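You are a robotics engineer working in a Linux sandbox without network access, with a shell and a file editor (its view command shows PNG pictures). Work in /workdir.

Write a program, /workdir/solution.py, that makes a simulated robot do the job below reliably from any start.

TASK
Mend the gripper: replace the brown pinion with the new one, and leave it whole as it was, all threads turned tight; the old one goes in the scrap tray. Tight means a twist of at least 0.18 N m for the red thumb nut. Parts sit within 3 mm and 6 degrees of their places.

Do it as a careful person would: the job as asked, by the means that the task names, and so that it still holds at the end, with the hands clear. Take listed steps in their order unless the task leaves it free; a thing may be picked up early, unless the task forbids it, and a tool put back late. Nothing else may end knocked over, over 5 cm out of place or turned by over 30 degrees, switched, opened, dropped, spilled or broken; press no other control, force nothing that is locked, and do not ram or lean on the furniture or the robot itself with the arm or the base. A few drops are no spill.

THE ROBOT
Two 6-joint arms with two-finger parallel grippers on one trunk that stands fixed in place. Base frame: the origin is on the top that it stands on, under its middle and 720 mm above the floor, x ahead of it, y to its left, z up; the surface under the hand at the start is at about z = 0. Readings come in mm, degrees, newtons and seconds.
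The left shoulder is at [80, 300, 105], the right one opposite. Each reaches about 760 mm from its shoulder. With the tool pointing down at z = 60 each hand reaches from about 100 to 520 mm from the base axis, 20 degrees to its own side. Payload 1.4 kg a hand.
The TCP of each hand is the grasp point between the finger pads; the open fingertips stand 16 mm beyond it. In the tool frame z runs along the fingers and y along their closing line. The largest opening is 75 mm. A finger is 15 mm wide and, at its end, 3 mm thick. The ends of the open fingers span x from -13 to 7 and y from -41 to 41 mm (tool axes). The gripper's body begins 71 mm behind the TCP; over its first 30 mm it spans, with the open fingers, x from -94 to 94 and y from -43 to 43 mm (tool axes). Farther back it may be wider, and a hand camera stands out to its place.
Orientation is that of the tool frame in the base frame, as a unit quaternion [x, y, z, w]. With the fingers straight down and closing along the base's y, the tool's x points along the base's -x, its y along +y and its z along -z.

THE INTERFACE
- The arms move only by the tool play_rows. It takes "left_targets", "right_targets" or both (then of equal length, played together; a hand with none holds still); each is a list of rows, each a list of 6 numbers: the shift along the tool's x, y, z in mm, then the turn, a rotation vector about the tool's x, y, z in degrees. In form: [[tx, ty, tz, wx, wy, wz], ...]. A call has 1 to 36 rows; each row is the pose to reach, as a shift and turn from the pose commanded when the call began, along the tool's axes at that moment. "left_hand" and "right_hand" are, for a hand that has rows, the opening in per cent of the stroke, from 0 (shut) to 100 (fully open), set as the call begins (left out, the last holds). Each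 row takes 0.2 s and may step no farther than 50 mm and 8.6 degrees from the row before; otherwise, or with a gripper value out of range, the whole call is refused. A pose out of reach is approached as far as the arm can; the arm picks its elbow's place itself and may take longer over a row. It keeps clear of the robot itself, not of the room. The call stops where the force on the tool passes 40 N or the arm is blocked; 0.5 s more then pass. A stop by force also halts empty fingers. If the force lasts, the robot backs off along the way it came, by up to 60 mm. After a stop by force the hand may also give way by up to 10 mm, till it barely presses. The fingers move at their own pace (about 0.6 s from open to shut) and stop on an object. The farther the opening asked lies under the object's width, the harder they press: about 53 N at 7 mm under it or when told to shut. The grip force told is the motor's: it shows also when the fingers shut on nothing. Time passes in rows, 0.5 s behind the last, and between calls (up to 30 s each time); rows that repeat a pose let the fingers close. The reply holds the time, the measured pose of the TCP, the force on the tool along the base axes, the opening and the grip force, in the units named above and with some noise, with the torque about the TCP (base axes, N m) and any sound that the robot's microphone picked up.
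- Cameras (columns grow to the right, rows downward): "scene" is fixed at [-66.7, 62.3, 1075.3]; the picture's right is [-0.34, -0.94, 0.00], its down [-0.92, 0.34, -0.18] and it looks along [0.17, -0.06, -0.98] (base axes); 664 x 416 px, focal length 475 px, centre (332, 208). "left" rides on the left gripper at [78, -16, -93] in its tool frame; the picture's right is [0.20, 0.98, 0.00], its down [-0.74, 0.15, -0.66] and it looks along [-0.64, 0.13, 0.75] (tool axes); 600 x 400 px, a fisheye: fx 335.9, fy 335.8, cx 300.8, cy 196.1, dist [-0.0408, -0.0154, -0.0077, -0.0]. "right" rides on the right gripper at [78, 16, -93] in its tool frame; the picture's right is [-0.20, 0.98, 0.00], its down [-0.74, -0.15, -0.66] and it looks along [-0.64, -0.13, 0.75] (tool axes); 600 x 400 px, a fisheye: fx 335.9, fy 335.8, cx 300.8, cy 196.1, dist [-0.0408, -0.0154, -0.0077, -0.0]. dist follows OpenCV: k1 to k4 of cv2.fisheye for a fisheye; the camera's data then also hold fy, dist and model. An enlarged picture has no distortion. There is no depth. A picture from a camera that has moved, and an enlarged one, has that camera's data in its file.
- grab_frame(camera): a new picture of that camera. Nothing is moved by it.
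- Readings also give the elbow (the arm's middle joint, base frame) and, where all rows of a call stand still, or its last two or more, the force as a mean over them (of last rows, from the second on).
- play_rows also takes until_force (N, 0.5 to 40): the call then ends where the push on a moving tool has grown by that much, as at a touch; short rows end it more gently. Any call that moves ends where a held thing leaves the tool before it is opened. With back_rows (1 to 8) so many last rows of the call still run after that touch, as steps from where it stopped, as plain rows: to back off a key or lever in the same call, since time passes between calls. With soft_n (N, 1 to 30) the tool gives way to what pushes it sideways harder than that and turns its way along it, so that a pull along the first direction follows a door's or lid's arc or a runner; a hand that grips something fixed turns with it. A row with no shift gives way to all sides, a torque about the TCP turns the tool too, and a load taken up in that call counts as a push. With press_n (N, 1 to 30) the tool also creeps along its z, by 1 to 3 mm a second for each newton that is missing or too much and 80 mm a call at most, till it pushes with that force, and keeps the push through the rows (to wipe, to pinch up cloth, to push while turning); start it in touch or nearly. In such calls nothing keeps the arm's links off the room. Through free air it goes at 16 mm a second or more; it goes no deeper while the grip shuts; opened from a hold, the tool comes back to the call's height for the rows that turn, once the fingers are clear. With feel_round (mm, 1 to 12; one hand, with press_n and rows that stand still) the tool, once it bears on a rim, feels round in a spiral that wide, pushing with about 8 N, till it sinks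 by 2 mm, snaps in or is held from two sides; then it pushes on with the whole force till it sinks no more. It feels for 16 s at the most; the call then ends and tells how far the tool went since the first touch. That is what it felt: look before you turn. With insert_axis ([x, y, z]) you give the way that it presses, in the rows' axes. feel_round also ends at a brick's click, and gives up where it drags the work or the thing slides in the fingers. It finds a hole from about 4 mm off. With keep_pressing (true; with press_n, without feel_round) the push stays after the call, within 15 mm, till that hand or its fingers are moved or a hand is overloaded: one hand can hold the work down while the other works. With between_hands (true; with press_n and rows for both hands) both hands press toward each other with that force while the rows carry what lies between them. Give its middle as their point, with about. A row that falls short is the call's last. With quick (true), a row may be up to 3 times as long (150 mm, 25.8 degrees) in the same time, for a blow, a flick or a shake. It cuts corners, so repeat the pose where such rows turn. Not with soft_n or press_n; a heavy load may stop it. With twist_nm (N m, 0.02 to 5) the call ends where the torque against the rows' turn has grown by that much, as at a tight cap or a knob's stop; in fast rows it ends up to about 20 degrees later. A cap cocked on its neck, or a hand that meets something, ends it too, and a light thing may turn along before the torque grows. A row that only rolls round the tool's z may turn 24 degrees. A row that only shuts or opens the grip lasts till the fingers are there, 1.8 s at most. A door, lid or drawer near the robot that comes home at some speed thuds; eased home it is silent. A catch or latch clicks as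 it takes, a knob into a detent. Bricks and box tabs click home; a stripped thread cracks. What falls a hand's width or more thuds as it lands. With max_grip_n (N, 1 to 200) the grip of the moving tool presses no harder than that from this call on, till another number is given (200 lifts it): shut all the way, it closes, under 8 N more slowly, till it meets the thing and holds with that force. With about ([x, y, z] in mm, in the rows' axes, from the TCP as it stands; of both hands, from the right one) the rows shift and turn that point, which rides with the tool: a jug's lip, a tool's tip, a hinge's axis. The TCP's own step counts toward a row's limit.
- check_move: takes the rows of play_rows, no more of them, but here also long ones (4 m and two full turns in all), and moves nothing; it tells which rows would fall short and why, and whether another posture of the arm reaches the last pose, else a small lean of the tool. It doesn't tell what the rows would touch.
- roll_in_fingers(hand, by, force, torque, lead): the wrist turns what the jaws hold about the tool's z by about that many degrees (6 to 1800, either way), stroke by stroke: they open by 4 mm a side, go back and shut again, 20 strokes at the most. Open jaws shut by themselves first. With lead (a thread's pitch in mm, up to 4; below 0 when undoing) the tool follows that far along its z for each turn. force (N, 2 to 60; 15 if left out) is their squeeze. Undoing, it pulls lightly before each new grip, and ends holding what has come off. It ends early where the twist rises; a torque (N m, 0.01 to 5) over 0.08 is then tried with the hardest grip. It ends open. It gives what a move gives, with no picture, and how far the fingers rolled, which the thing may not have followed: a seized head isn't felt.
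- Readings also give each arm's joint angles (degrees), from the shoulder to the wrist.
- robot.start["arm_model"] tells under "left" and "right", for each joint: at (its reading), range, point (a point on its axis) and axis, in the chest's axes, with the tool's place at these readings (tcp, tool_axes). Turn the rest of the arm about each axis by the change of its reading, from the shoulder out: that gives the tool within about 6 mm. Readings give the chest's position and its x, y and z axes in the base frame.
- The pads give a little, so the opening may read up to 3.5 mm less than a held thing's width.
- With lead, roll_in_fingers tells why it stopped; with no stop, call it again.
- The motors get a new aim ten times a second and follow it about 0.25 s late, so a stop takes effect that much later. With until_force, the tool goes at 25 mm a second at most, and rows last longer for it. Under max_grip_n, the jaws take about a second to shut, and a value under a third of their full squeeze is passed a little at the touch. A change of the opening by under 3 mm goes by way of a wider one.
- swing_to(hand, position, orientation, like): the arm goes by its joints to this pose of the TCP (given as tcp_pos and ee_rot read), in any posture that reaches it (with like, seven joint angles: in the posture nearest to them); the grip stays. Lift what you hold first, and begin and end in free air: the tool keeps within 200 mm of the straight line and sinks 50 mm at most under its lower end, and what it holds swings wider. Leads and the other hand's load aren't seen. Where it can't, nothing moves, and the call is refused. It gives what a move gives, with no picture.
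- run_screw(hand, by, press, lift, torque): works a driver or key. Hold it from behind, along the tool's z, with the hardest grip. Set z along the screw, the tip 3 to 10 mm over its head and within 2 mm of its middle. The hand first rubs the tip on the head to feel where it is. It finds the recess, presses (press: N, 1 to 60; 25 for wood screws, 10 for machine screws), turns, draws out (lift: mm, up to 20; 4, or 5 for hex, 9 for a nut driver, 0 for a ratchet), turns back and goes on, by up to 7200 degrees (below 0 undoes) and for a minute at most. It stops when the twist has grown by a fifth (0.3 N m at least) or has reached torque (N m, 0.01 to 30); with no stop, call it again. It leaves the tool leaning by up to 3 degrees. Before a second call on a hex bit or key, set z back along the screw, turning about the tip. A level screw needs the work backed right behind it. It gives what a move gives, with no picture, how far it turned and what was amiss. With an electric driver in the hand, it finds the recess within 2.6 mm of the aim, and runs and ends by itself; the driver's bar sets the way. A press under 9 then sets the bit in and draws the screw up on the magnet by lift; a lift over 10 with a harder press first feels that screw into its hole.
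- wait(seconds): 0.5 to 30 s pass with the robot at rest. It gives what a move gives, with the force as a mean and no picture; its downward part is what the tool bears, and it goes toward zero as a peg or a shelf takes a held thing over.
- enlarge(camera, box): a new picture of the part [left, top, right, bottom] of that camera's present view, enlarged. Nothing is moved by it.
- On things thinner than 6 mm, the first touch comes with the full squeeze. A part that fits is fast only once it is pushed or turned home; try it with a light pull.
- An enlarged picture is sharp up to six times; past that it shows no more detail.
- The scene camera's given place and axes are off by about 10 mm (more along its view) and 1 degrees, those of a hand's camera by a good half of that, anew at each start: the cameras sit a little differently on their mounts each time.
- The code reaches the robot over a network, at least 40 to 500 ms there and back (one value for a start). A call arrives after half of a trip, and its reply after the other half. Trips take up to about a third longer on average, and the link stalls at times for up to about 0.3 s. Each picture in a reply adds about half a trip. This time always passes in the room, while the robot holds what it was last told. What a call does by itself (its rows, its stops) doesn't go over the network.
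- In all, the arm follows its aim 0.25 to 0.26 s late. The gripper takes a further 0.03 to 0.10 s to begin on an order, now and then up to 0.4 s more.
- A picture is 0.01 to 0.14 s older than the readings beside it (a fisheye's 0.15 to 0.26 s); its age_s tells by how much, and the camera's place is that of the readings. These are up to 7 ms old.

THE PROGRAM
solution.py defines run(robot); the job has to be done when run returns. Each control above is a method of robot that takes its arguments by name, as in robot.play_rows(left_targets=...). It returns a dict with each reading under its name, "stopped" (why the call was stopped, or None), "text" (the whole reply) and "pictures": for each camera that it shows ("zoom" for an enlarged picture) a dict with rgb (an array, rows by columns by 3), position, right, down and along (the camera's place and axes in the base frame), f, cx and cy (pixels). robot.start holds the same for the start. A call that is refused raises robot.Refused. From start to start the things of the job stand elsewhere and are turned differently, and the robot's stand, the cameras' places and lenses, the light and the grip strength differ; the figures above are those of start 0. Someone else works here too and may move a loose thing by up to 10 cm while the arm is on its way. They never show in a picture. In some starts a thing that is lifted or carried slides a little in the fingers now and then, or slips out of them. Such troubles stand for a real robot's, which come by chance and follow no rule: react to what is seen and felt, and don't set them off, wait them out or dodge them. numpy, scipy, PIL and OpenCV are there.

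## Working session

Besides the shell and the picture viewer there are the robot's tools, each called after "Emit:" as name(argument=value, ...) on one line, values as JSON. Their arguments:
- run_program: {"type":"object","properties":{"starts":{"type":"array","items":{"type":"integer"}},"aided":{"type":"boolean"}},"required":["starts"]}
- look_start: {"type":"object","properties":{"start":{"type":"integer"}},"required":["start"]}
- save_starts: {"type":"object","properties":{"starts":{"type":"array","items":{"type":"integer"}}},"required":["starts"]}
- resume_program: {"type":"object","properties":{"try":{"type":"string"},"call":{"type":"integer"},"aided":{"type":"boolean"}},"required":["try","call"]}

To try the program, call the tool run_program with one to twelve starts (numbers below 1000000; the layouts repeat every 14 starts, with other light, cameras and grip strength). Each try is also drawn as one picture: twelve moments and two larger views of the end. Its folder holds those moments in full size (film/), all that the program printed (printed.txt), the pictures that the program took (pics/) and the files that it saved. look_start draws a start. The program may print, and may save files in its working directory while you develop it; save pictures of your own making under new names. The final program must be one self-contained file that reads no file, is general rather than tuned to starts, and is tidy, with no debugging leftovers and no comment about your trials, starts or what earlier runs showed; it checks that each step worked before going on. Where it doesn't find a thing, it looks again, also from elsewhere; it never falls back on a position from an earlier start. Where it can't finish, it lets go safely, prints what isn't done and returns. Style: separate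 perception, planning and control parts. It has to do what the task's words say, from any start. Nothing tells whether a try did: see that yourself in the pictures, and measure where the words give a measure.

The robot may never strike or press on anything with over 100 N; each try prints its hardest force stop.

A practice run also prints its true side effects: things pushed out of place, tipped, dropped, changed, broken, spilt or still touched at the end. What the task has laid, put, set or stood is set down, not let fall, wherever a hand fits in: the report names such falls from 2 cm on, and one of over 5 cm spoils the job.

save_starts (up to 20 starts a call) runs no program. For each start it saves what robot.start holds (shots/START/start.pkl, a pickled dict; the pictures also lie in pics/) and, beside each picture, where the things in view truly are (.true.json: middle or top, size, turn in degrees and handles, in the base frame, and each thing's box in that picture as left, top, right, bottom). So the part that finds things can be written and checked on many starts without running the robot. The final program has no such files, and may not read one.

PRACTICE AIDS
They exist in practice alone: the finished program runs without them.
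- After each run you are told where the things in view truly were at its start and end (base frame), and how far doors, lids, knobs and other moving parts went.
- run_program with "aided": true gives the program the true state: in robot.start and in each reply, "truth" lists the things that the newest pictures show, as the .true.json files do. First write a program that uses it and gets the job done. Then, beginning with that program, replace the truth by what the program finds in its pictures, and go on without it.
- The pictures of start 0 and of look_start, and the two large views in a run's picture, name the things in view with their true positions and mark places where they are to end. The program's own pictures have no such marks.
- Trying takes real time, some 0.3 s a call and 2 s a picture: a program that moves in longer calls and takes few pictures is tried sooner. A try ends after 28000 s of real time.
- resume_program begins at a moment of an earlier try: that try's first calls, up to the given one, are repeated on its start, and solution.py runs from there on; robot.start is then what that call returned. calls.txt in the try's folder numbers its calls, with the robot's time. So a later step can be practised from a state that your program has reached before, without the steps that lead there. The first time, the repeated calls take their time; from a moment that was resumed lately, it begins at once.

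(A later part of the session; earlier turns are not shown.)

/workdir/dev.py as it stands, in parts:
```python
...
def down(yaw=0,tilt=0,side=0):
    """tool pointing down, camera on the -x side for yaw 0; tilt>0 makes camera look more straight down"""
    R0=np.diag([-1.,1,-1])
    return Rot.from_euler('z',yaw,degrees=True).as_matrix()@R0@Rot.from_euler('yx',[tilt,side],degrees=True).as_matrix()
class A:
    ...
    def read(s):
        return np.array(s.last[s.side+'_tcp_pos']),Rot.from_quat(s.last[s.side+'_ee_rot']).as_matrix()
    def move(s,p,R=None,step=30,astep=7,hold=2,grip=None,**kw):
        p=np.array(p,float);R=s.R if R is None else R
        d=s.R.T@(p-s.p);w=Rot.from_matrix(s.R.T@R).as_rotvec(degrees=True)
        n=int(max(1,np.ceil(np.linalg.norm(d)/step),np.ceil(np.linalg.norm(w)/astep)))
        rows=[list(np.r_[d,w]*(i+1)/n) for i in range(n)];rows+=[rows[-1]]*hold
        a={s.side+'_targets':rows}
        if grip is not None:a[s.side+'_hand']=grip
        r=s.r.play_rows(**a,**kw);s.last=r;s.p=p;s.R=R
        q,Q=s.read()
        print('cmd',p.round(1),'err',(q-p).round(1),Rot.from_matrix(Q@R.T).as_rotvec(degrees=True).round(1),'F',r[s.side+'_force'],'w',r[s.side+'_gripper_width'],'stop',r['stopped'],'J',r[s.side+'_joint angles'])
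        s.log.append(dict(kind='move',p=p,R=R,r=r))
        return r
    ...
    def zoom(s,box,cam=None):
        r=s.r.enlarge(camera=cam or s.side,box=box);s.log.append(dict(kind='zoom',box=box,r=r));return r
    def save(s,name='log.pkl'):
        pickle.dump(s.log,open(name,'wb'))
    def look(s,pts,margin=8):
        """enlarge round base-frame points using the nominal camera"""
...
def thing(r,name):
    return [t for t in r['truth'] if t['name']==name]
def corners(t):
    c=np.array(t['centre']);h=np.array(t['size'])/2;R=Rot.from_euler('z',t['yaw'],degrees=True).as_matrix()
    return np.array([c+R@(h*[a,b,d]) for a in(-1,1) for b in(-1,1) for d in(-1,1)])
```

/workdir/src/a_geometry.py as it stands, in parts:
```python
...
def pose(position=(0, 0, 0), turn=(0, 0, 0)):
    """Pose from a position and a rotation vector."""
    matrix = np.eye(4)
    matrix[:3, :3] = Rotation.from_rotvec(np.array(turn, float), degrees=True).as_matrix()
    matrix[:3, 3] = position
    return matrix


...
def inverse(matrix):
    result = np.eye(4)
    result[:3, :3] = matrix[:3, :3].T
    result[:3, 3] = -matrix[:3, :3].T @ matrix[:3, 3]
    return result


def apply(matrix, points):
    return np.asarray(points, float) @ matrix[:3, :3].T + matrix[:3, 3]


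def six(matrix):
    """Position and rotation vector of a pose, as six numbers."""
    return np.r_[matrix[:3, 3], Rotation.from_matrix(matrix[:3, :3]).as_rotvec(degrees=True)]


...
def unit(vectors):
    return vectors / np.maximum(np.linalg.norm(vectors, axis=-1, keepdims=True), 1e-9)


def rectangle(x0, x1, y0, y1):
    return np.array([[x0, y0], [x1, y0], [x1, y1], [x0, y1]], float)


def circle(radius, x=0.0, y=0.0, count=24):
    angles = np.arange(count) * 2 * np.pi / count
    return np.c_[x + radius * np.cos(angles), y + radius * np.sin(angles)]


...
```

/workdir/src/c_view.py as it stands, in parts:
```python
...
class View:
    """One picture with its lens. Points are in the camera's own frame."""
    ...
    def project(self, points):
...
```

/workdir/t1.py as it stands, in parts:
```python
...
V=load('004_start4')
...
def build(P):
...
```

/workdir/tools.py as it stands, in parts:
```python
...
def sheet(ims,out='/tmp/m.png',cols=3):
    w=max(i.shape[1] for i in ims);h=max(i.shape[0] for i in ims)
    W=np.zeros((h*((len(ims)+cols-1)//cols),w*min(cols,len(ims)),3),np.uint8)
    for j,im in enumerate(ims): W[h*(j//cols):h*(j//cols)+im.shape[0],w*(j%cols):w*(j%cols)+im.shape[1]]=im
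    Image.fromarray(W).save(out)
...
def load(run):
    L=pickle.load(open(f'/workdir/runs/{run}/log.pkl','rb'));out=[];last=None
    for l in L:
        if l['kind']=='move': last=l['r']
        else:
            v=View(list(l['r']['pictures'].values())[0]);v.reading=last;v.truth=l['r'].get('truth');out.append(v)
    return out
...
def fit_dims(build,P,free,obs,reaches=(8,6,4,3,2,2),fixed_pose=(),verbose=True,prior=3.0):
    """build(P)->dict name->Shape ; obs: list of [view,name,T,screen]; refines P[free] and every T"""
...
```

View /tmp/m.png

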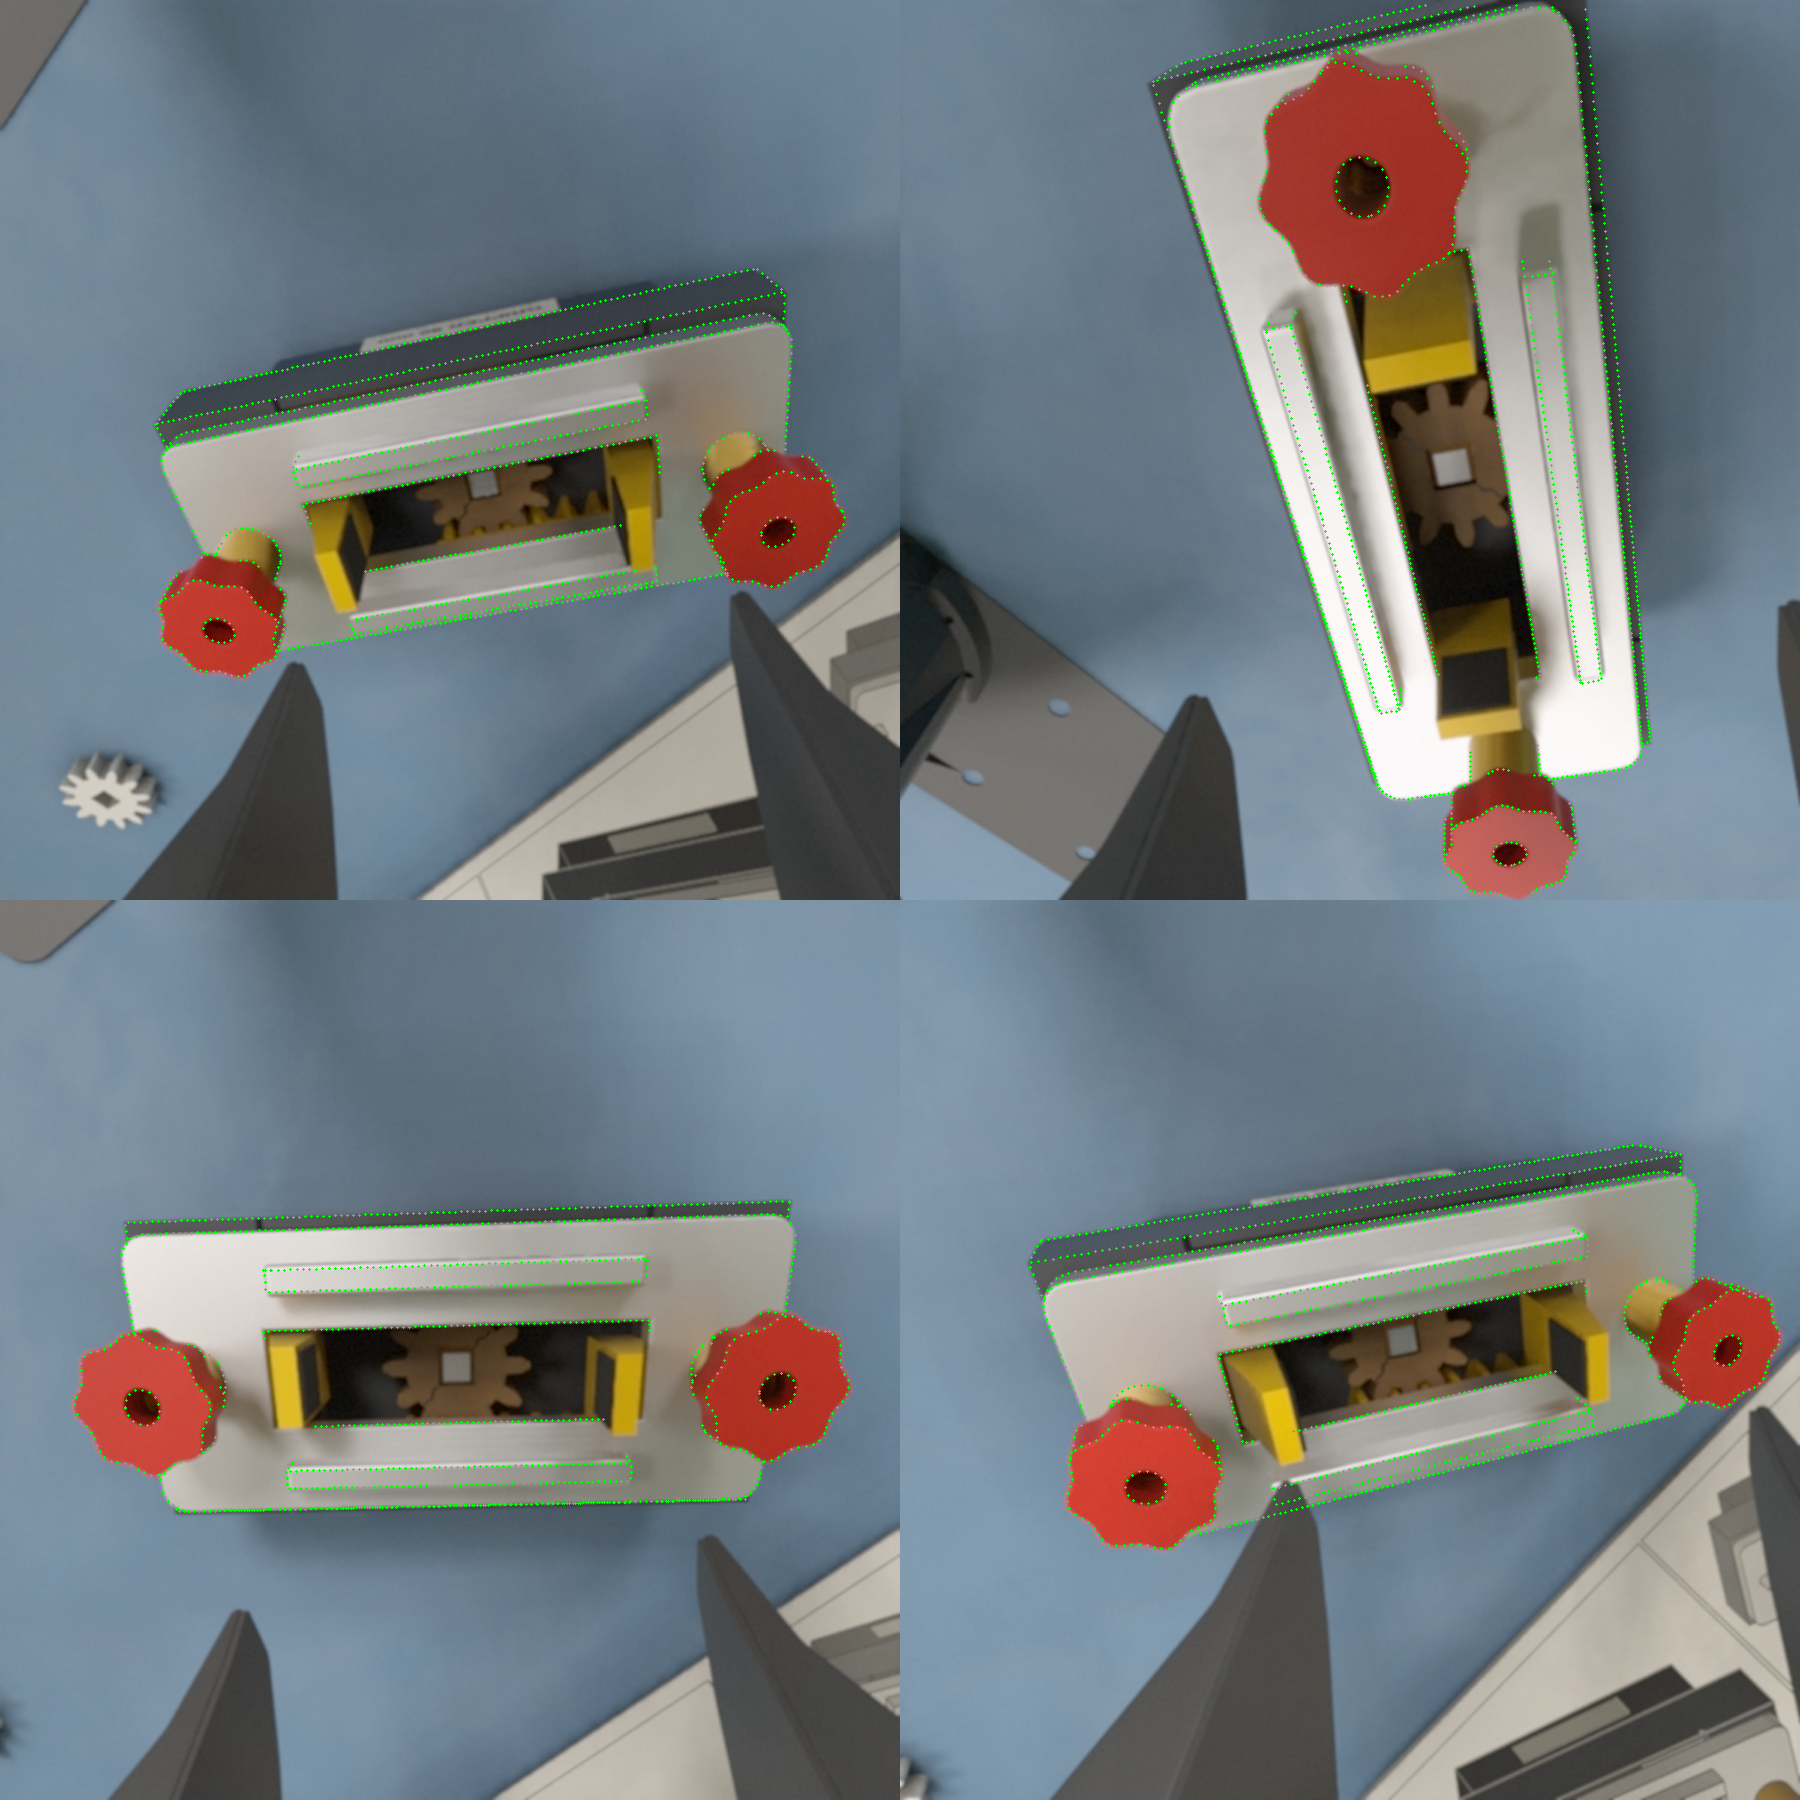

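```bash
cd /workdir; cat > t2.py <<'EOF'
from tools import *
import c_view
exec(open('t1.py').read().split("obs=[]")[0].split("from tools import *")[1])
Ts=pickle.load(open('/tmp/obs4.pkl','rb'));ids=[i for i in range(12) if i!=9]
# profile across cover edge
v=V[8];T=Ts[8]
xs=np.linspace(-25,-15,30);ys=np.arange(7.5,12.5,.15)
uv=v.project(apply(T,np.stack(np.broadcast_arrays(xs[:,None],ys[None],53.),-1))).astype(np.float32)
for sgn in (1,):
    pr=cv2.remap(v.rgb.astype(np.float32),uv,None,cv2.INTER_CUBIC).mean(0)[:,1];print(pr.round(0))
for g in (0.5,1,2.2):
    d=np.abs(np.diff(pr**g));m=(d*np.arange(len(d))).sum()/d.sum();s=np.sqrt((d*(np.arange(len(d))-m)**2).sum()/d.sum())
    print(g,7.5+.15*(m+.5),7.5+.15*(d.argmax()+.5),s*.15,((d*(np.arange(len(d))-m)**3).sum()/d.sum())/s**3)
for g in (0.5,1,2.2):
    def slopes(self,blur):
        if (blur,g) not in self._slopes:
            im=(self.rgb.astype(np.float32)/255)**g
            im=cv2.GaussianBlur(im,(0,0),blur);big=cv2.GaussianBlur(im.mean(2),(0,0),8)[...,None]
            self._slopes[blur,g]=[cv2.Sobel(im,cv2.CV_32F,1-i,i,scale=blur/8)*200/g/(big+.01)**(1-.5/g) for i in (0,1)]
        return self._slopes[blur,g]
    View.slopes=slopes
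    Q=dict(P,cx=69,sx=41,sy=10,rx=37.6,ry0=18,ry1=22,rz=61.5,n0=11.3,n1=12.8,nz=84.7,cz0=46.3,bz1=44.5,bz0=23)
    obs=[[V[i],'a',T@pose((0,0,0)),None] for i,T in zip(ids,Ts)]
    for o in obs: o[2][:3,3]=o[2][:3,3]+0.016*apply(o[2],[0,0,53])
    Q=fit_dims(build,Q,[k for k in P if k!='nx'],obs,reaches=(4,3,2,2))
EOF
python3 t2.py
```

```text
[ 13.  13.  13.  14.  15.  17.  19.  21.  24.  28.  32.  35.  37.  38.  40.  44.  53.  67.  84. 101. 115. 124. 128. 127. 124. 122. 120. 120. 120. 120. 121.
 121. 122. 122.]
0.5 9.741153477677548 10.125 0.8566154876420485 -0.3168454236358937
1 9.986716258681673 10.125 0.7807692570375254 -0.5032514360606254
2.2 10.362643988132529 10.425 0.595645381081922 -0.1521608293953339
cx=69.06±0.05 cy=29.12±0.02 cr=5.42±0.14 cz0=46.15±0.13 sx=41.11±0.06 sy=10.16±0.02 rx=37.73±0.08 ry0=17.99±0.03 ry1=21.94±0.03 rz=61.67±0.07 n0=11.36±0.04 n1=12.80±0.03 ph=0.05±0.26 nz0=74.63±0.14 nz=84.79±0.10 nh=3.21±0.04 ns=7.22±0.05 bx=70.02±0.06 by=31.72±0.03 bz0=22.71±0.23 bz1=44.18±0.10 | score 0.84 rms 0.29
cx=69.04±0.05 cy=29.09±0.02 cr=5.35±0.14 cz0=46.13±0.13 sx=41.15±0.06 sy=10.23±0.02 rx=37.69±0.08 ry0=17.99±0.03 ry1=21.93±0.03 rz=61.69±0.07 n0=11.41±0.03 n1=12.88±0.03 ph=0.07±0.24 nz0=74.66±0.14 nz=84.94±0.10 nh=3.24±0.04 ns=7.27±0.05 bx=70.05±0.06 by=31.79±0.03 bz0=23.01±0.23 bz1=44.51±0.12 | score 0.84 rms 0.28
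cx=69.07±0.05 cy=29.06±0.02 cr=5.24±0.14 cz0=45.94±0.14 sx=41.24±0.06 sy=10.37±0.02 rx=37.72±0.08 ry0=17.98±0.03 ry1=21.94±0.03 rz=61.81±0.07 n0=11.43±0.03 n1=12.97±0.03 ph=-0.01±0.22 nz0=74.81±0.14 nz=85.36±0.10 nh=3.36±0.03 ns=7.34±0.05 bx=70.13±0.06 by=32.09±0.03 bz0=23.61±0.23 bz1=45.55±0.11 | score 0.80 rms 0.26
```

```bash
cd /workdir; cat > t3.py <<'EOF'
from tools import *
import json
def fk(m,q,dq=0):
    T=np.eye(4)
    for at,p,a,x in zip(m['at'],m['point'],m['axis'],np.array(q)+dq):
        if not any(a): continue
        R=pose(turn=unit(np.array(a))*(x-at));R[:3,3]=p-R[:3,:3]@p;T=T@R
    E=np.eye(4);E[:3,:3]=Rotation.from_matrix(np.array(m['tool_axes']).T).as_matrix();E[:3,3]=m['tcp']
    return pose((0,0,105))@T@E
def rd(r,s):
    T=np.eye(4);T[:3,:3]=Rotation.from_quat(r[s+'_ee_rot']).as_matrix();T[:3,3]=r[s+'_tcp_pos'];return T
if __name__=='__main__':
    S=pickle.load(open('shots/4/start.pkl','rb'));m=S['arm_model']['right']
    V=load('004_start4')
    for v in V[:14]:
        r=v.reading;T=rd(r,'right')
        print(six(inverse(T)@fk(m,r['right_joint angles'])),six(inverse(T)@v.given))
    for i in range(14):
        S=pickle.load(open(f'shots/{i}/start.pkl','rb'))
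        for s in('left','right'):
            m=S['arm_model'][s];v=View(S['pictures'][s])
            print(i,s,six(inverse(rd(S,s))@v.given),v.focal,v.centre,v.dist[:1],six(fk(m,[0,0,0,90,90,90,0]))[:3]) if i<4 else 0
    m=S['arm_model']['right']
    T=np.eye(4)
    for k,(at,p,a,x) in enumerate(zip(m['at'],m['point'],m['axis'],[0,0,0,90,90,90,0])):
        if not any(a): continue
        print(k,apply(T,p),T[:3,:3]@a)
        R=pose(turn=unit(np.array(a))*(x-at));R[:3,3]=p-R[:3,:3]@p;T=T@R
    print(fk(m,[0,0,0,90,90,90,0]).round(3))
EOF
python3 t3.py
```

```text
[-0.35  0.17 -0.23 -0.06 -0.15 -0.1 ] [ 77.32  15.89 -93.23 -29.46 -36.31  96.94]
[-0.03 -0.04 -0.01 -0.06 -0.02  0.01] [ 77.65  15.92 -93.13 -29.43 -36.33  96.95]
[ 0.03 -0.04  0.42  0.06  0.05 -0.13] [ 77.24  15.87 -93.01 -29.46 -36.36  96.88]
[ 0.1   0.13  0.08 -0.01  0.02 -0.03] [ 77.7   15.96 -93.07 -29.42 -36.33  96.94]
[-0.16  0.11  0.1   0.01 -0.1  -0.06] [ 77.62  16.09 -92.81 -29.45 -36.31  96.93]
[ 0.12  0.01  0.12  0.    0.   -0.02] [ 77.74  15.98 -93.1  -29.42 -36.28  96.92]
[-0.08 -0.18 -0.18  0.05  0.03 -0.06] [ 77.62  16.21 -93.4  -29.45 -36.11  96.95]
[ 0.23  0.1   0.02  0.02 -0.06  0.01] [ 77.73  16.05 -93.15 -29.38 -36.31  96.98]
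[ 0.04  0.06  0.05  0.05 -0.01 -0.13] [ 77.25  15.85 -93.03 -29.34 -36.26  96.87]
[ 0.09 -0.15  0.09  0.    0.13  0.04] [ 77.29  16.14 -93.3  -29.33 -36.24  96.95]
[ 0.11 -0.22  0.07 -0.   -0.09  0.02] [ 77.57  16.01 -93.33 -29.38 -36.3   96.97]
[-0.06 -0.26 -0.04  0.    0.04  0.14] [ 77.38  15.85 -93.31 -29.4  -36.36  97.03]
[ 0.07 -0.17  0.43  0.07  0.06  0.01] [ 77.53  15.88 -93.19 -29.34 -36.39  96.93]
[ 0.32 -0.24  0.28  0.02  0.09  0.11] [ 77.53  15.88 -93.03 -29.39 -36.35  97.05]
0 left [ 77.22 -15.96 -93.33 -34.48 -27.85  74.71] [335.9 335.8] [300.3 195.6] [-0.04] [281.04 300.03 188.74]
0 right [ 77.66  15.92 -93.42 -29.72 -36.09  96.86] [335.9 335.8] [300.3 195.6] [-0.04] [ 281.03 -299.98  188.75]
1 left [ 77.42 -15.8  -93.65 -34.35 -27.98  74.64] [335.9 335.8] [300.3 195.6] [-0.04] [280.93 300.03 188.72]
1 right [ 77.69  15.81 -92.77 -29.7  -36.24  96.67] [335.9 335.8] [300.3 195.6] [-0.04] [ 281.   -300.02  188.81]
2 left [ 77.75 -16.11 -93.73 -34.28 -27.99  74.62] [335.9 335.8] [300.3 195.6] [-0.04] [281.03 300.01 188.69]
2 right [ 77.38  16.05 -93.35 -29.47 -36.09  96.89] [335.9 335.8] [300.3 195.6] [-0.04] [ 280.99 -299.99  188.78]
3 left [ 77.32 -15.95 -93.96 -34.46 -27.85  74.82] [335.9 335.8] [300.3 195.6] [-0.04] [281.04 300.04 188.71]
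3 right [ 77.66  15.64 -92.94 -29.67 -36.14  96.81] [335.9 335.8] [300.3 195.6] [-0.04] [ 280.92 -299.95  188.77]
0 [  60.  -300.   -40.9] [0. 0. 1.]
1 [  80.   -299.98   -0.  ] [0. 1. 0.]
3 [  80.01 -299.94  264.04] [ 0.  1. -0.]
4 [ 324.99 -300.02  324.03] [0. 1. 0.]
5 [ 364.52 -300.06  249.97] [-1.  0.  0.]
6 [ 324.94 -299.97  214.77] [-0.  0. -1.]
[[  -1.      0.     -0.    280.98]
 [   0.      1.      0.   -300.02]
 [   0.      0.     -1.    188.76]
 [   0.      0.      0.      1.  ]]
```

```bash
cd /workdir
cat > solution.py <<'EOF'
import sys,os
sys.path.insert(0,'/workdir')
from dev import *
def run(robot):
    b=thing(robot.start,'gripper body')[0]; c=np.array(b['centre']); P=corners(b); P[1::2,2]=80; P[::2,2]=20
    side='right' if c[1]<0 else 'left'
    a=A(robot,side)
    base=np.array([60,-300 if side=='right' else 300]); az=np.degrees(np.arctan2(*(c[:2]-base)[::-1]))
    a.move([a.p[0]-30,a.p[1],150],down(0))
    def at(yaw,tilt,sd,fwd,lat,z):
        yaw=yaw+az
        R=down(yaw,tilt,sd); f=np.array([np.cos(np.radians(yaw)),np.sin(np.radians(yaw)),0]);l=np.cross([0,0,1],f)
        a.move([*(c+f*fwd+l*lat)[:2],z],R); a.look(P)
    for yaw in (0,-40,-80,-40,0,40,80,40):
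        at(yaw,0,0,0,0,125)
    at(0,-15,0,-40,0,130)
    at(0,-8,15,-20,0,130)
    at(0,-8,-15,-20,0,130)
    at(0,-8,0,-40,60,140)
    at(0,-8,0,-40,-60,140)
    at(0,-15,0,-60,0,200)
    at(0,-5,0,30,0,130)
    at(0,0,0,0,0,125)
    a.zoom([150,100,450,300])
    rng=np.random.default_rng(0);p0=a.p.copy();R0=a.R.copy()
    for k in range(25):
        d=rng.normal(size=3);d/=np.linalg.norm(d);w=rng.normal(size=3)*.25*(k%2)
        st=rng.choice([.7,1.5,3])
        d=d-(a.p-p0)/20
        for j in range(4):
            a.move(a.p+d*st,a.R@Rot.from_rotvec(w,degrees=True).as_matrix())
    pickle.dump(robot.start,open('start.pkl','wb'))
    a.save()
EOF
```

```text
(no output)
```

Emit:
run_program(starts=[4,1,9], aided=true)

```text
start 4: the program ran to its end; ended at 195 s after 134 calls; force stops 0; side effects: none; picture: runs/005_start4/film.png
truly, at the start (base frame, mm): gripper body middle [217.0, -350.0, 31.0], turned -118.0 degrees; new pinion middle [235.0, -560.0, 5.0], turned -5.0 degrees; yellow jaw middle [233.0, -345.0, 52.0], turned -118.0 degrees; yellow jaw middle [202.0, -356.0, 52.0], turned 62.0 degrees; slotted cover middle [217.0, -350.0, 53.0], turned -118.0 degrees; red thumb nut middle [245.0, -299.0, 69.0], turned -118.0 degrees; red thumb nut middle [190.0, -401.0, 69.0], turned -118.0 degrees; brown pinion middle [217.0, -350.0, 33.0], turned -118.0 degrees; leaflet middle [451.0, -411.0, 133.0], turned -80.0 degrees; scrap tray middle [115.0, 76.0, 14.0], turned -83.0 degrees
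truly, at the end (base frame, mm): gripper body middle [217.0, -350.0, 31.0], turned -118.0 degrees; new pinion middle [235.0, -560.0, 5.0], turned -5.0 degrees; yellow jaw middle [233.0, -345.0, 52.0], turned -118.0 degrees; yellow jaw middle [202.0, -356.0, 52.0], turned 62.0 degrees; slotted cover middle [217.0, -350.0, 53.0], turned -118.0 degrees; red thumb nut middle [245.0, -299.0, 69.0], turned -118.0 degrees; red thumb nut middle [190.0, -401.0, 69.0], turned -118.0 degrees; brown pinion middle [217.0, -350.0, 33.0], turned -118.0 degrees; leaflet middle [451.0, -411.0, 133.0], turned -80.0 degrees; scrap tray middle [115.0, 76.0, 14.0], turned -83.0 degrees
.4] F [2.6, 0.1, 1.3] w 75.1 stop None J [-20.9, -10.5, 0.0, 117.1, 75.4, 91.8, -5.2]
cmd [ 216.5 -354.   131.2] err [  0.3 -16.2 -17.5] [ 0.9  1.7 -0.3] F [0.8, 0.3, 0.6] w 75.1 stop None J [-21.0, -10.5, 0.0, 117.1, 75.4, 91.8, -5.3]
cmd [ 217.2 -355.   131.4] err [ -0.6 -15.7 -17.7] [ 1.   1.6 -0.1] F [-0.1, 0.1, 0.8] w 75.1 stop None J [-21.1, -10.5, 0.0, 117.1, 75.4, 91.8, -5.5]
cmd [ 217.9 -356.   131.6] err [ -1.5 -15.1 -18.1] [ 0.9  1.6 -0. ] F [-2.6, 0.7, -1.3] w 75.1 stop None J [-21.1, -10.4, 0.0, 117.1, 75.4, 92.0, -5.4]
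cmd [ 218.5 -357.   131.7] err [ -2.1 -14.2 -18.9] [ 1.1  1.8 -0.1] F [-2.4, 1.5, -1.7] w 75.1 stop None J [-21.1, -10.1, 0.0, 117.1, 75.4, 92.0, -5.5]
cmd [ 218.9 -356.4  131.1] err [ -2.4 -14.9 -18.3] [ 1.   1.7 -0.1] F [-1.4, 1.9, -1.8] w 75.1 stop None J [-21.2, -10.1, 0.0, 117.1, 75.4, 92.0, -5.5]
cmd [ 219.3 -355.7  130.5] err [ -2.5 -15.2 -17.9] [1.1 1.8 0. ] F [-1.2, 1.1, -1.3] w 75.1 stop None J [-21.0, -10.0, 0.0, 117.1, 75.4, 92.0, -5.4]
cmd [ 219.7 -355.1  129.8] err [ -2.4 -15.6 -17.2] [1.1 1.7 0.2] F [-0.3, 0.2, -0.4] w 75.1 stop None J [-20.9, -10.0, 0.0, 117.1, 75.3, 92.0, -5.4]
cmd [ 220.1 -354.5  129.2] err [ -2.7 -16.1 -16.7] [1.1 1.7 0.2] F [-1.5, -0.1, 0.7] w 75.1 stop None J [-20.8, -10.0, 0.0, 117.1, 75.3, 92.0, -5.3]
cmd [ 219.7 -354.3  128.4] err [ -1.7 -16.5 -16.1] [ 0.8  1.6 -0.3] F [-0.7, -1.5, -0.1] w 75.1 stop None J [-20.8, -10.0, 0.0, 117.1, 75.1, 92.0, -5.3]
cmd [ 219.4 -354.1  127.5] err [ -0.6 -16.4 -15.6] [ 0.7  1.4 -0.4] F [0.9, -0.8, 2.8] w 75.1 stop None J [-20.7, -10.0, 0.0, 117.2, 74.9, 92.0, -5.4]
cmd [ 219.1 -353.9  126.7] err [ -0.3 -16.5 -15.7] [ 0.5  1.5 -0.7] F [1.2, -0.5, 2.6] w 75.1 stop None J [-20.7, -10.0, 0.0, 117.4, 74.7, 92.0, -5.5]
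cmd [ 218.7 -353.6  125.9] err [ -1.1 -16.3 -16.8] [ 0.5  1.7 -0.6] F [2.1, -1.8, 1.4] w 75.1 stop None J [-20.6, -10.0, 0.0, 117.8, 74.5, 92.0, -5.8]
cmd [ 218.9 -353.6  125.2] err [ -1.3 -16.2 -16.2] [ 0.5  1.7 -0.6] F [1.5, -1.2, 1.2] w 75.1 stop None J [-20.6, -10.0, 0.0, 117.8, 74.5, 92.0, -5.8]
cmd [ 219.  -353.5  124.5] err [ -0.5 -16.6 -15.6] [ 0.5  1.6 -0.6] F [0.3, -1.5, 0.7] w 75.1 stop None J [-20.5, -10.0, 0.0, 117.8, 74.3, 92.0, -5.8]
cmd [ 219.1 -353.4  123.8] err [ -0.6 -16.8 -16.1] [ 0.5  1.6 -0.5] F [1.4, -1.1, 1.1] w 75.1 stop None J [-20.5, -10.0, 0.0, 118.1, 74.0, 92.0, -5.9]
cmd [ 219.2 -353.4  123.1] err [ -0.4 -16.7 -16.3] [ 0.5  1.5 -0.4] F [0.5, -0.8, 1.1] w 75.1 stop None J [-20.4, -10.0, 0.0, 118.3, 73.8, 92.0, -5.9]

start 1: the program ran to its end; ended at 183 s after 134 calls; force stops 0; side effects: none; picture: runs/005_start1/film.png
truly, at the start (base frame, mm): gripper body middle [301.0, 204.0, 31.0], turned -161.0 degrees; new pinion middle [205.0, 67.0, 5.0], turned -46.0 degrees; yellow jaw middle [316.0, 198.0, 52.0], turned -161.0 degrees; yellow jaw middle [285.0, 210.0, 52.0], turned 19.0 degrees; slotted cover middle [301.0, 204.0, 53.0], turned -161.0 degrees; red thumb nut middle [355.0, 224.0, 69.0], turned -161.0 degrees; red thumb nut middle [246.0, 185.0, 69.0], turned -161.0 degrees; brown pinion middle [301.0, 204.0, 33.0], turned -161.0 degrees; grip scrap top [193.0, 362.0, 4.0], turned -91.0 degrees; leaflet middle [523.0, 154.0, 133.0], turned -91.0 degrees; scrap tray middle [193.0, 362.0, 14.0], turned -91.0 degrees
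truly, at the end (base frame, mm): gripper body middle [301.0, 204.0, 31.0], turned -161.0 degrees; new pinion middle [205.0, 67.0, 5.0], turned -46.0 degrees; yellow jaw middle [316.0, 198.0, 52.0], turned -161.0 degrees; yellow jaw middle [285.0, 210.0, 52.0], turned 19.0 degrees; slotted cover middle [301.0, 204.0, 53.0], turned -161.0 degrees; red thumb nut middle [355.0, 224.0, 69.0], turned -161.0 degrees; red thumb nut middle [246.0, 185.0, 69.0], turned -161.0 degrees; brown pinion middle [301.0, 204.0, 33.0], turned -161.0 degrees; grip scrap top [193.0, 362.0, 4.0], turned -91.0 degrees; leaflet middle [523.0, 154.0, 133.0], turned -91.0 degrees; scrap tray middle [193.0, 362.0, 14.0], turned -91.0 degrees
[-0.  -0.  -1.8] [ 0.6  0.5 -0.6] F [3.2, -1.5, 1.5] w 74.9 stop None J [21.2, 8.0, 0.0, 95.3, 77.6, 88.4, 1.3]
cmd [299.8 201.  131. ] err [-0.5 -0.1 -1.4] [ 0.6  0.5 -0.6] F [3.9, -1.7, 0.6] w 74.9 stop None J [21.2, 7.4, 0.0, 95.9, 77.5, 88.4, 1.3]
cmd [300.5 200.  131.2] err [-1.2  0.8 -1.6] [ 0.7  0.4 -0.5] F [3.2, -1.8, 1.1] w 74.9 stop None J [21.2, 7.4, 0.0, 95.9, 77.6, 88.4, 1.3]
cmd [301.2 199.  131.4] err [-2.   1.3 -2.1] [ 0.7  0.3 -0.5] F [0.3, 0.5, 0.2] w 74.9 stop None J [21.4, 7.4, 0.0, 95.9, 77.6, 88.4, 1.4]
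cmd [301.9 198.  131.6] err [-2.6  2.1 -1.5] [ 0.6  0.  -0.4] F [-2.3, 0.8, -2.8] w 74.9 stop None J [21.4, 7.5, 0.0, 95.7, 77.7, 88.4, 1.5]
cmd [302.5 197.  131.7] err [-2.1  1.4 -0.8] [ 0.4 -0.2 -0.3] F [-1.2, 0.4, -2.1] w 74.9 stop None J [21.5, 7.6, 0.0, 95.2, 77.7, 88.2, 1.5]
cmd [302.9 197.6 131.1] err [-1.8  1.5 -0.3] [ 0.5 -0.1 -0.1] F [-2.4, 0.8, -1.4] w 74.9 stop None J [21.3, 7.7, 0.0, 95.2, 77.7, 88.2, 1.5]
cmd [303.3 198.3 130.5] err [-2.   1.   0.3] [ 0.4 -0.3 -0.1] F [-2.5, 0.4, -0.8] w 74.9 stop None J [21.2, 7.7, 0.0, 95.2, 77.6, 88.2, 1.5]
cmd [303.7 198.9 129.8] err [-2.4  0.4  1. ] [ 0.4 -0.3 -0.1] F [-2.4, -0.2, -1.0] w 74.9 stop None J [21.2, 7.7, 0.0, 95.2, 77.6, 88.1, 1.5]
cmd [304.1 199.5 129.2] err [-2.5  0.   1.1] [ 0.4 -0.2 -0.3] F [-2.7, -0.4, -0.2] w 74.9 stop None J [21.2, 7.8, 0.0, 95.2, 77.6, 88.1, 1.3]
cmd [303.7 199.7 128.4] err [-2.1 -0.3  1.9] [ 0.4 -0.1 -0.4] F [-1.6, 1.1, 0.3] w 74.9 stop None J [21.2, 7.8, 0.0, 95.2, 77.6, 88.2, 1.5]
cmd [303.4 199.9 127.5] err [-1.3 -0.3  2.5] [ 0.2 -0.2 -0.7] F [-1.8, -0.1, 0.2] w 74.9 stop None J [21.1, 7.8, 0.0, 95.2, 77.4, 88.1, 1.5]
cmd [303.1 200.1 126.7] err [-0.1 -1.1  2.5] [ 0.  -0.4 -0.7] F [0.8, -1.2, 1.7] w 74.9 stop None J [21.1, 7.8, 0.0, 95.4, 77.1, 88.2, 1.9]
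cmd [302.7 200.4 125.9] err [-0.6 -1.7  1.5] [-0.1 -0.2 -0.5] F [2.6, -0.8, 2.0] w 74.9 stop None J [21.1, 7.8, 0.0, 95.8, 76.7, 88.2, 2.4]
cmd [302.9 200.4 125.2] err [-1.4 -1.2  1.5] [-0.   0.  -0.5] F [0.4, -0.3, 1.3] w 74.9 stop None J [21.1, 7.8, 0.0, 96.0, 76.8, 88.2, 2.4]
cmd [303.  200.5 124.5] err [-1.4 -1.2  2.2] [-0.   0.  -0.5] F [0.1, -0.6, 1.4] w 74.9 stop None J [21.1, 7.8, 0.0, 96.0, 76.8, 88.2, 2.3]
cmd [303.1 200.6 123.8] err [-0.7 -0.8  2.5] [-0.1 -0.1 -0.5] F [1.9, -1.6, 2.2] w 74.9 stop None J [20.9, 7.8, 0.0, 96.1, 76.5, 88.2, 2.3]
cmd [303.2 200.6 123.1] err [-0.5 -1.   3.1] [-0.1 -0.2 -0.5] F [1.3, -1.1, 2.1] w 74.9 stop None J [20.9, 7.8, 0.0, 96.1, 76.5, 88.2, 2.3]

start 9: the program ran to its end; ended at 158 s after 134 calls; force stops 0; side effects: none; picture: runs/005_start9/film.png
truly, at the start (base frame, mm): gripper body middle [122.0, -476.0, 31.0], turned -167.0 degrees; new pinion middle [147.0, -311.0, 5.0], turned 115.0 degrees; yellow jaw middle [137.0, -484.0, 52.0], turned -167.0 degrees; yellow jaw middle [108.0, -468.0, 52.0], turned 13.0 degrees; slotted cover middle [122.0, -476.0, 53.0], turned -167.0 degrees; red thumb nut middle [179.0, -464.0, 69.0], turned -167.0 degrees; red thumb nut middle [66.0, -489.0, 69.0], turned -167.0 degrees; brown pinion middle [122.0, -476.0, 33.0], turned -167.0 degrees; leaflet middle [419.0, -292.0, 133.0], turned -83.0 degrees; scrap tray middle [69.0, -160.0, 14.0], turned 150.0 degrees
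truly, at the end (base frame, mm): gripper body middle [122.0, -476.0, 31.0], turned -167.0 degrees; new pinion middle [147.0, -311.0, 5.0], turned 115.0 degrees; yellow jaw middle [137.0, -484.0, 52.0], turned -167.0 degrees; yellow jaw middle [108.0, -468.0, 52.0], turned 13.0 degrees; slotted cover middle [122.0, -476.0, 53.0], turned -167.0 degrees; red thumb nut middle [179.0, -464.0, 69.0], turned -167.0 degrees; red thumb nut middle [66.0, -489.0, 69.0], turned -167.0 degrees; brown pinion middle [122.0, -476.0, 33.0], turned -167.0 degrees; scrap tray middle [69.0, -160.0, 14.0], turned 150.0 degrees; leaflet middle [419.0, -292.0, 133.0], turned -83.0 degrees
]
cmd [ 120.8 -479.   131. ] err [ 2.3 -0.9  0.7] [ 0.5 -0.2 -0.2] F [2.6, -3.4, 1.6] w 74.9 stop None J [-69.1, -7.7, 0.0, 110.4, 77.9, 91.6, -0.7]
cmd [ 121.5 -480.   131.2] err [ 1.7 -0.1  0.4] [ 0.4 -0.3  0. ] F [1.3, -2.5, 2.3] w 74.9 stop None J [-69.0, -7.7, 0.0, 110.4, 77.8, 91.6, -0.7]
cmd [ 122.2 -481.   131.4] err [0.9 0.9 0.2] [ 0.4 -0.4 -0. ] F [0.8, 0.0, 1.0] w 74.9 stop None J [-69.1, -7.7, 0.0, 110.4, 77.9, 91.6, -0.7]
cmd [ 122.9 -482.   131.6] err [-0.1  1.7  0. ] [ 0.1 -0.2  0.1] F [-1.2, 1.8, -1.5] w 74.9 stop None J [-68.9, -7.6, 0.0, 110.3, 77.9, 92.0, -0.6]
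cmd [ 123.5 -483.   131.7] err [-0.3  2.7 -1.1] [ 0.4 -0.2  0.4] F [-1.4, 2.1, -1.6] w 74.9 stop None J [-68.8, -7.3, 0.0, 110.3, 77.9, 92.0, -0.6]
cmd [ 123.9 -482.4  131.1] err [-0.4  2.1 -0.5] [ 0.4 -0.2  0.4] F [-1.4, 1.5, -0.5] w 74.9 stop None J [-68.8, -7.3, 0.0, 110.3, 77.8, 92.0, -0.5]
cmd [ 124.3 -481.7  130.5] err [-0.8  1.4  0.1] [ 0.4 -0.2  0.4] F [-1.0, 1.0, -0.7] w 74.9 stop None J [-68.8, -7.3, 0.0, 110.3, 77.8, 92.0, -0.5]
cmd [ 124.7 -481.1  129.8] err [-0.2  0.6  0.6] [ 0.3 -0.2  0.4] F [-1.8, 0.1, 0.7] w 74.9 stop None J [-68.5, -7.3, 0.0, 110.3, 77.7, 92.0, -0.3]
cmd [ 125.1 -480.5  129.2] err [0.3 0.4 1.2] [ 0.3 -0.2  0.4] F [-0.8, -1.3, 0.6] w 74.9 stop None J [-68.3, -7.3, 0.0, 110.3, 77.7, 92.0, -0.2]
cmd [ 124.7 -480.3  128.4] err [ 0.8 -0.3  1.7] [ 0.  -0.2  0. ] F [0.0, -1.7, 1.6] w 74.9 stop None J [-68.4, -7.3, 0.0, 110.4, 77.5, 92.0, -0.2]
cmd [ 124.4 -480.1  127.5] err [ 1.  -0.5  2.6] [ 0.1 -0.1 -0.3] F [0.3, -0.6, 2.3] w 74.9 stop None J [-68.4, -7.3, 0.0, 110.4, 77.5, 91.9, -0.4]
cmd [ 124.1 -479.9  126.7] err [ 0.4 -0.2  1.9] [ 0.2  0.  -0.5] F [0.7, -1.2, 2.5] w 74.9 stop None J [-68.5, -7.3, 0.0, 110.8, 77.3, 91.9, -0.6]
cmd [ 123.7 -479.6  125.9] err [ 0.9 -0.4  2.7] [ 0.3  0.2 -0.4] F [0.1, -1.5, 1.9] w 74.9 stop None J [-68.4, -7.3, 0.0, 110.8, 77.3, 91.9, -1.0]
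cmd [ 123.9 -479.6  125.2] err [ 0.8 -0.6  2.4] [ 0.3  0.2 -0.4] F [0.6, -1.4, 2.4] w 74.9 stop None J [-68.4, -7.3, 0.0, 111.0, 77.1, 91.9, -1.0]
cmd [ 124.  -479.5  124.5] err [ 0.5 -0.6  1.8] [ 0.3  0.2 -0.4] F [0.4, -1.7, 1.4] w 74.9 stop None J [-68.4, -7.3, 0.0, 111.3, 76.9, 91.9, -1.0]
cmd [ 124.1 -479.4  123.8] err [ 0.4 -0.6  2.5] [ 0.3  0.2 -0.4] F [-0.3, -1.1, 2.6] w 74.9 stop None J [-68.4, -7.3, 0.0, 111.3, 76.9, 91.9, -1.0]
cmd [ 124.2 -479.4  123.1] err [ 0.3 -0.8  2.3] [ 0.3  0.2 -0.4] F [0.4, -1.2, 2.2] w 74.9 stop None J [-68.4, -7.3, 0.0, 111.5, 76.6, 91.9, -1.0]
```

```bash
cd /workdir; ls runs
```

```text
002_start4
003_start4
004_start4
005_start1
005_start4
005_start9
```

```bash
cd /workdir; sed -i "s/        print('cmd',/        note('cmd',/" dev.py; cat >> dev.py <<'EOF'
def note(*a):
    with open('log.txt','a') as f: print(*a,file=f)
EOF
cat > t4.py <<'EOF'
from t3 import *
import matplotlib; matplotlib.use('Agg'); import matplotlib.pyplot as plt
EOF
python3 -c "import matplotlib" ; cat > t4.py <<'EOF'
from t3 import *
J=[0,1,3,4,5,6]
def ik(m,T,q):
    q=np.array(q,float)
    def f(x):
        y=q.copy();y[J]=x;return six(inverse(T)@fk(m,y))*[1,1,1,3,3,3]
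    q[J]=least_squares(f,q[J]).x;return q
def plot(xs,ys,w=600,h=300,xr=None,yr=None,t=''):
    im=np.full((h,w,3),255,np.uint8);xr=xr or (min(xs),max(xs));yr=yr or (min(ys),max(ys))
    f=lambda x,y:(int((x-xr[0])/(xr[1]-xr[0])*(w-1)),int((yr[1]-y)/(yr[1]-yr[0])*(h-1)))
    cv2.line(im,f(xr[0],0),f(xr[1],0),(200,200,200));cv2.line(im,f(0,yr[0]),f(0,yr[1]),(200,200,200))
    for x,y in zip(xs,ys):cv2.circle(im,f(x,y),2,(0,0,200),-1)
    cv2.putText(im,f'{t} x{np.round(xr,2)} y{np.round(yr,2)}',(5,15),0,.45,(0,0,0));cv2.rectangle(im,(0,0),(w-1,h-1),(0,0,0));return im
if __name__=='__main__':
  ims=[]
  for run,s in (('005_start4','right'),('005_start1','left'),('005_start9','right')):
    L=[l for l in pickle.load(open(f'runs/{run}/log.pkl','rb')) if l['kind']=='move'];m=pickle.load(open(f'runs/{run}/start.pkl','rb'))['arm_model'][s]
    for i,l in enumerate(L):
        ex=[k for k in l['r'] if not k.startswith(('left','right','chest')) and k not in('stopped','text','time','truth','pictures')]
        if ex: print(run,i,{k:l['r'][k] for k in ex})
    if run=='005_start4': print([x for x in L[8]['r']['text'].split('\n') if not x.startswith(('left','chest'))]);continue
    Q=[];C=[];TAU=[]
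    for l in L:
        T=np.eye(4);T[:3,:3]=l['R'];T[:3,3]=l['p'];q=np.array(l['r'][s+'_joint angles']);Q.append(q[J]);C.append(ik(m,T,q)[J])
        T0=fk(m,q);Jm=[]
        for j in J:
            y=q.copy();y[j]+=.01;T1=fk(m,y);Jm.append(np.r_[(T1[:3,3]-T0[:3,3])/1000,Rotation.from_matrix(T1[:3,:3]@T0[:3,:3].T).as_rotvec()]/np.radians(.01))
        TAU.append(np.array(Jm)@np.r_[l['r'][s+'_mean force'],l['r'][s+'_ft_torque']])
    Q=np.array(Q);C=np.array(C);TAU=np.array(TAU)
    print(run,'big moves lag');print(np.c_[np.diff(Q,axis=0),(C-Q)[1:]][:16].round(1))
    for j in range(6):
        ims.append(plot(np.diff(Q[:,j])[17:],(C-Q)[18:,j],450,220,xr=(-1,1),yr=(-1,1),t=f'{run} j{j} dq-lag'))
        ims.append(plot(TAU[18:,j],(C-Q)[18:,j],450,220,yr=(-1,1),t='tau-lag'))
  sheet(ims,cols=4)
EOF
python3 t4.py
```

```text
['time: 24.5', 'right_tcp_pos: [212.8, -349.9, 124.0]', 'right_ee_rot: [-0.201, 0.98, 0.003, -0.007]', 'right_force: [-2.0, 1.2, -2.5]', 'right_mean force: [-2.7, 1.74, -2.94]', 'right_ft_torque: [-0.02, 0.06, 0.03]', 'right_gripper_width: 75.1', 'right_gripper_force: 0.0', 'right_joint angles: [-9.7, -16.0, 0.0, 118.6, 78.2, 89.9, -32.8]', 'right_elbow: [8.0, -291.1, 359.1]', "right joints allow a turn about the tool's z of: [170.0, -90.0]"]
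005_start1 big moves lag
[[ 20.6  -9.8  18.3  -7.2  -0.1  -0.8   0.3  -1.3   0.6  -0.1   0.4   0.2]
 [  5.6  -2.5   2.2  -0.3   0.3 -34.1   0.2  -0.8   0.5   0.    0.1  -0.2]
 [  3.5  -5.5   5.6  -0.1   0.  -36.5   0.4  -0.5   0.4  -0.1   0.1   0. ]
 [ -3.    4.3  -4.7   0.1   0.1  36.   -0.3   0.4  -0.4   0.    0.    0.3]
 [ -5.6   1.9  -2.    0.1  -0.1  34.4  -0.2   0.5  -0.5   0.1   0.1   0.4]
 [ -5.5  -0.6   1.1   0.    0.   34.2  -0.2  -0.9   0.5  -0.1   0.1   0.7]
 [ -3.7  -5.3   5.5  -0.3   0.1  36.5  -0.2  -0.7   0.4  -0.   -0.    0.5]
 [  3.4   4.1  -4.4   0.1   0.  -35.4   0.1   0.3  -0.6   0.1   0.   -0.4]
 [  5.3 -19.9  15.8 -10.5   0.3 -34.6   0.3  -0.4   0.4  -0.5  -0.3  -0.3]
 [ -9.   11.3  -7.9   5.1 -15.9  -7.5  -0.3   0.7  -0.8   0.5  -0.4  -0.6]
 [ 18.7   0.2  -0.1  -0.1  31.3  14.7   0.3   0.5  -0.7   0.6   0.3   0.3]
 [-23.3  -3.4   0.1   1.6 -17.1 -21.   -0.1  -0.2  -0.7   0.8  -0.5  -0.4]
 [ 28.3  -0.6  -0.2   0.4   3.1  27.6  -0.3   0.4  -0.5   0.4   0.2  -0.2]
 [-13.7  -8.9  -6.6   9.1  -1.2 -13.4  -0.7  -0.2  -0.4   0.1  -0.5  -0.7]
 [ -0.1  25.6  -8.3  -7.2  -0.1   0.   -0.6  -0.    0.4  -1.   -0.4  -0.7]
 [ -0.2  -1.1   3.7   1.5  -0.2  -0.1  -0.4  -0.9   0.8   0.4  -0.2  -0.6]]
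005_start9 big moves lag
[[-70.9  -7.2  12.4  -3.8   0.6  -0.8  -0.4   0.6  -0.8  -0.6  -0.3   0.1]
 [ -7.7  -0.7   0.1   0.   -0.1  32.2  -0.   -0.5   0.7  -0.2  -0.2   0.6]
 [ -5.2  -5.2   4.    0.7  -0.1  34.7  -0.1  -0.5   0.6   0.3  -0.1   0.6]
 [  4.9   4.1  -2.6  -0.6   0.  -33.5   0.3   0.6  -0.7  -0.3  -0.1  -0.6]
 [  7.4   2.   -1.7  -0.3   0.1 -32.6   0.2   0.4  -0.6  -0.4  -0.2  -0.7]
 [  7.5  -0.8   0.5   0.   -0.1 -32.6   0.   -0.6   0.5  -0.   -0.1  -0.8]
 [  4.9  -5.2   3.8   0.8  -0.2 -35.2   0.4  -0.6   0.6   0.4   0.1  -0.3]
 [ -4.7   4.4  -3.   -0.4   0.1  33.9  -0.2   0.2  -0.3  -0.4  -0.    0.5]
 [ -7.3 -21.   10.4  -4.9  -0.1  32.9  -0.2  -0.2   0.5  -0.4   0.1   0.3]
 [ 13.1  13.1  -5.2   2.6  16.1  11.6   0.    0.1  -0.5   0.2   0.3   0.3]
 [-26.3  -0.1   0.   -0.2 -31.9 -22.5  -0.3   0.2  -0.5   0.4  -0.4  -0.4]
 [ 32.6  -3.6  -0.8   1.8  18.2  30.7   0.2  -0.   -0.8   0.6   0.4   0.1]
 [-39.4  -0.4   0.    0.6  -4.5 -39.    0.1   0.4  -0.8   0.   -0.5  -0.1]
 [ 19.6  -8.3  -9.9  10.4   1.9  19.3   0.2  -0.2  -0.7   0.8   0.3   0.2]
 [  0.2  23.9   0.7 -14.    0.    0.    0.    0.4  -0.5  -0.6   0.3   0.2]
 [  0.   -1.1   2.5   2.5   0.    0.1   0.   -0.5   0.4   0.4   0.3   0.1]]Traceback (most recent call last):
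  File "<string>", line 1, in <module>
    import matplotlib
ModuleNotFoundError: No module named 'matplotlib'
```

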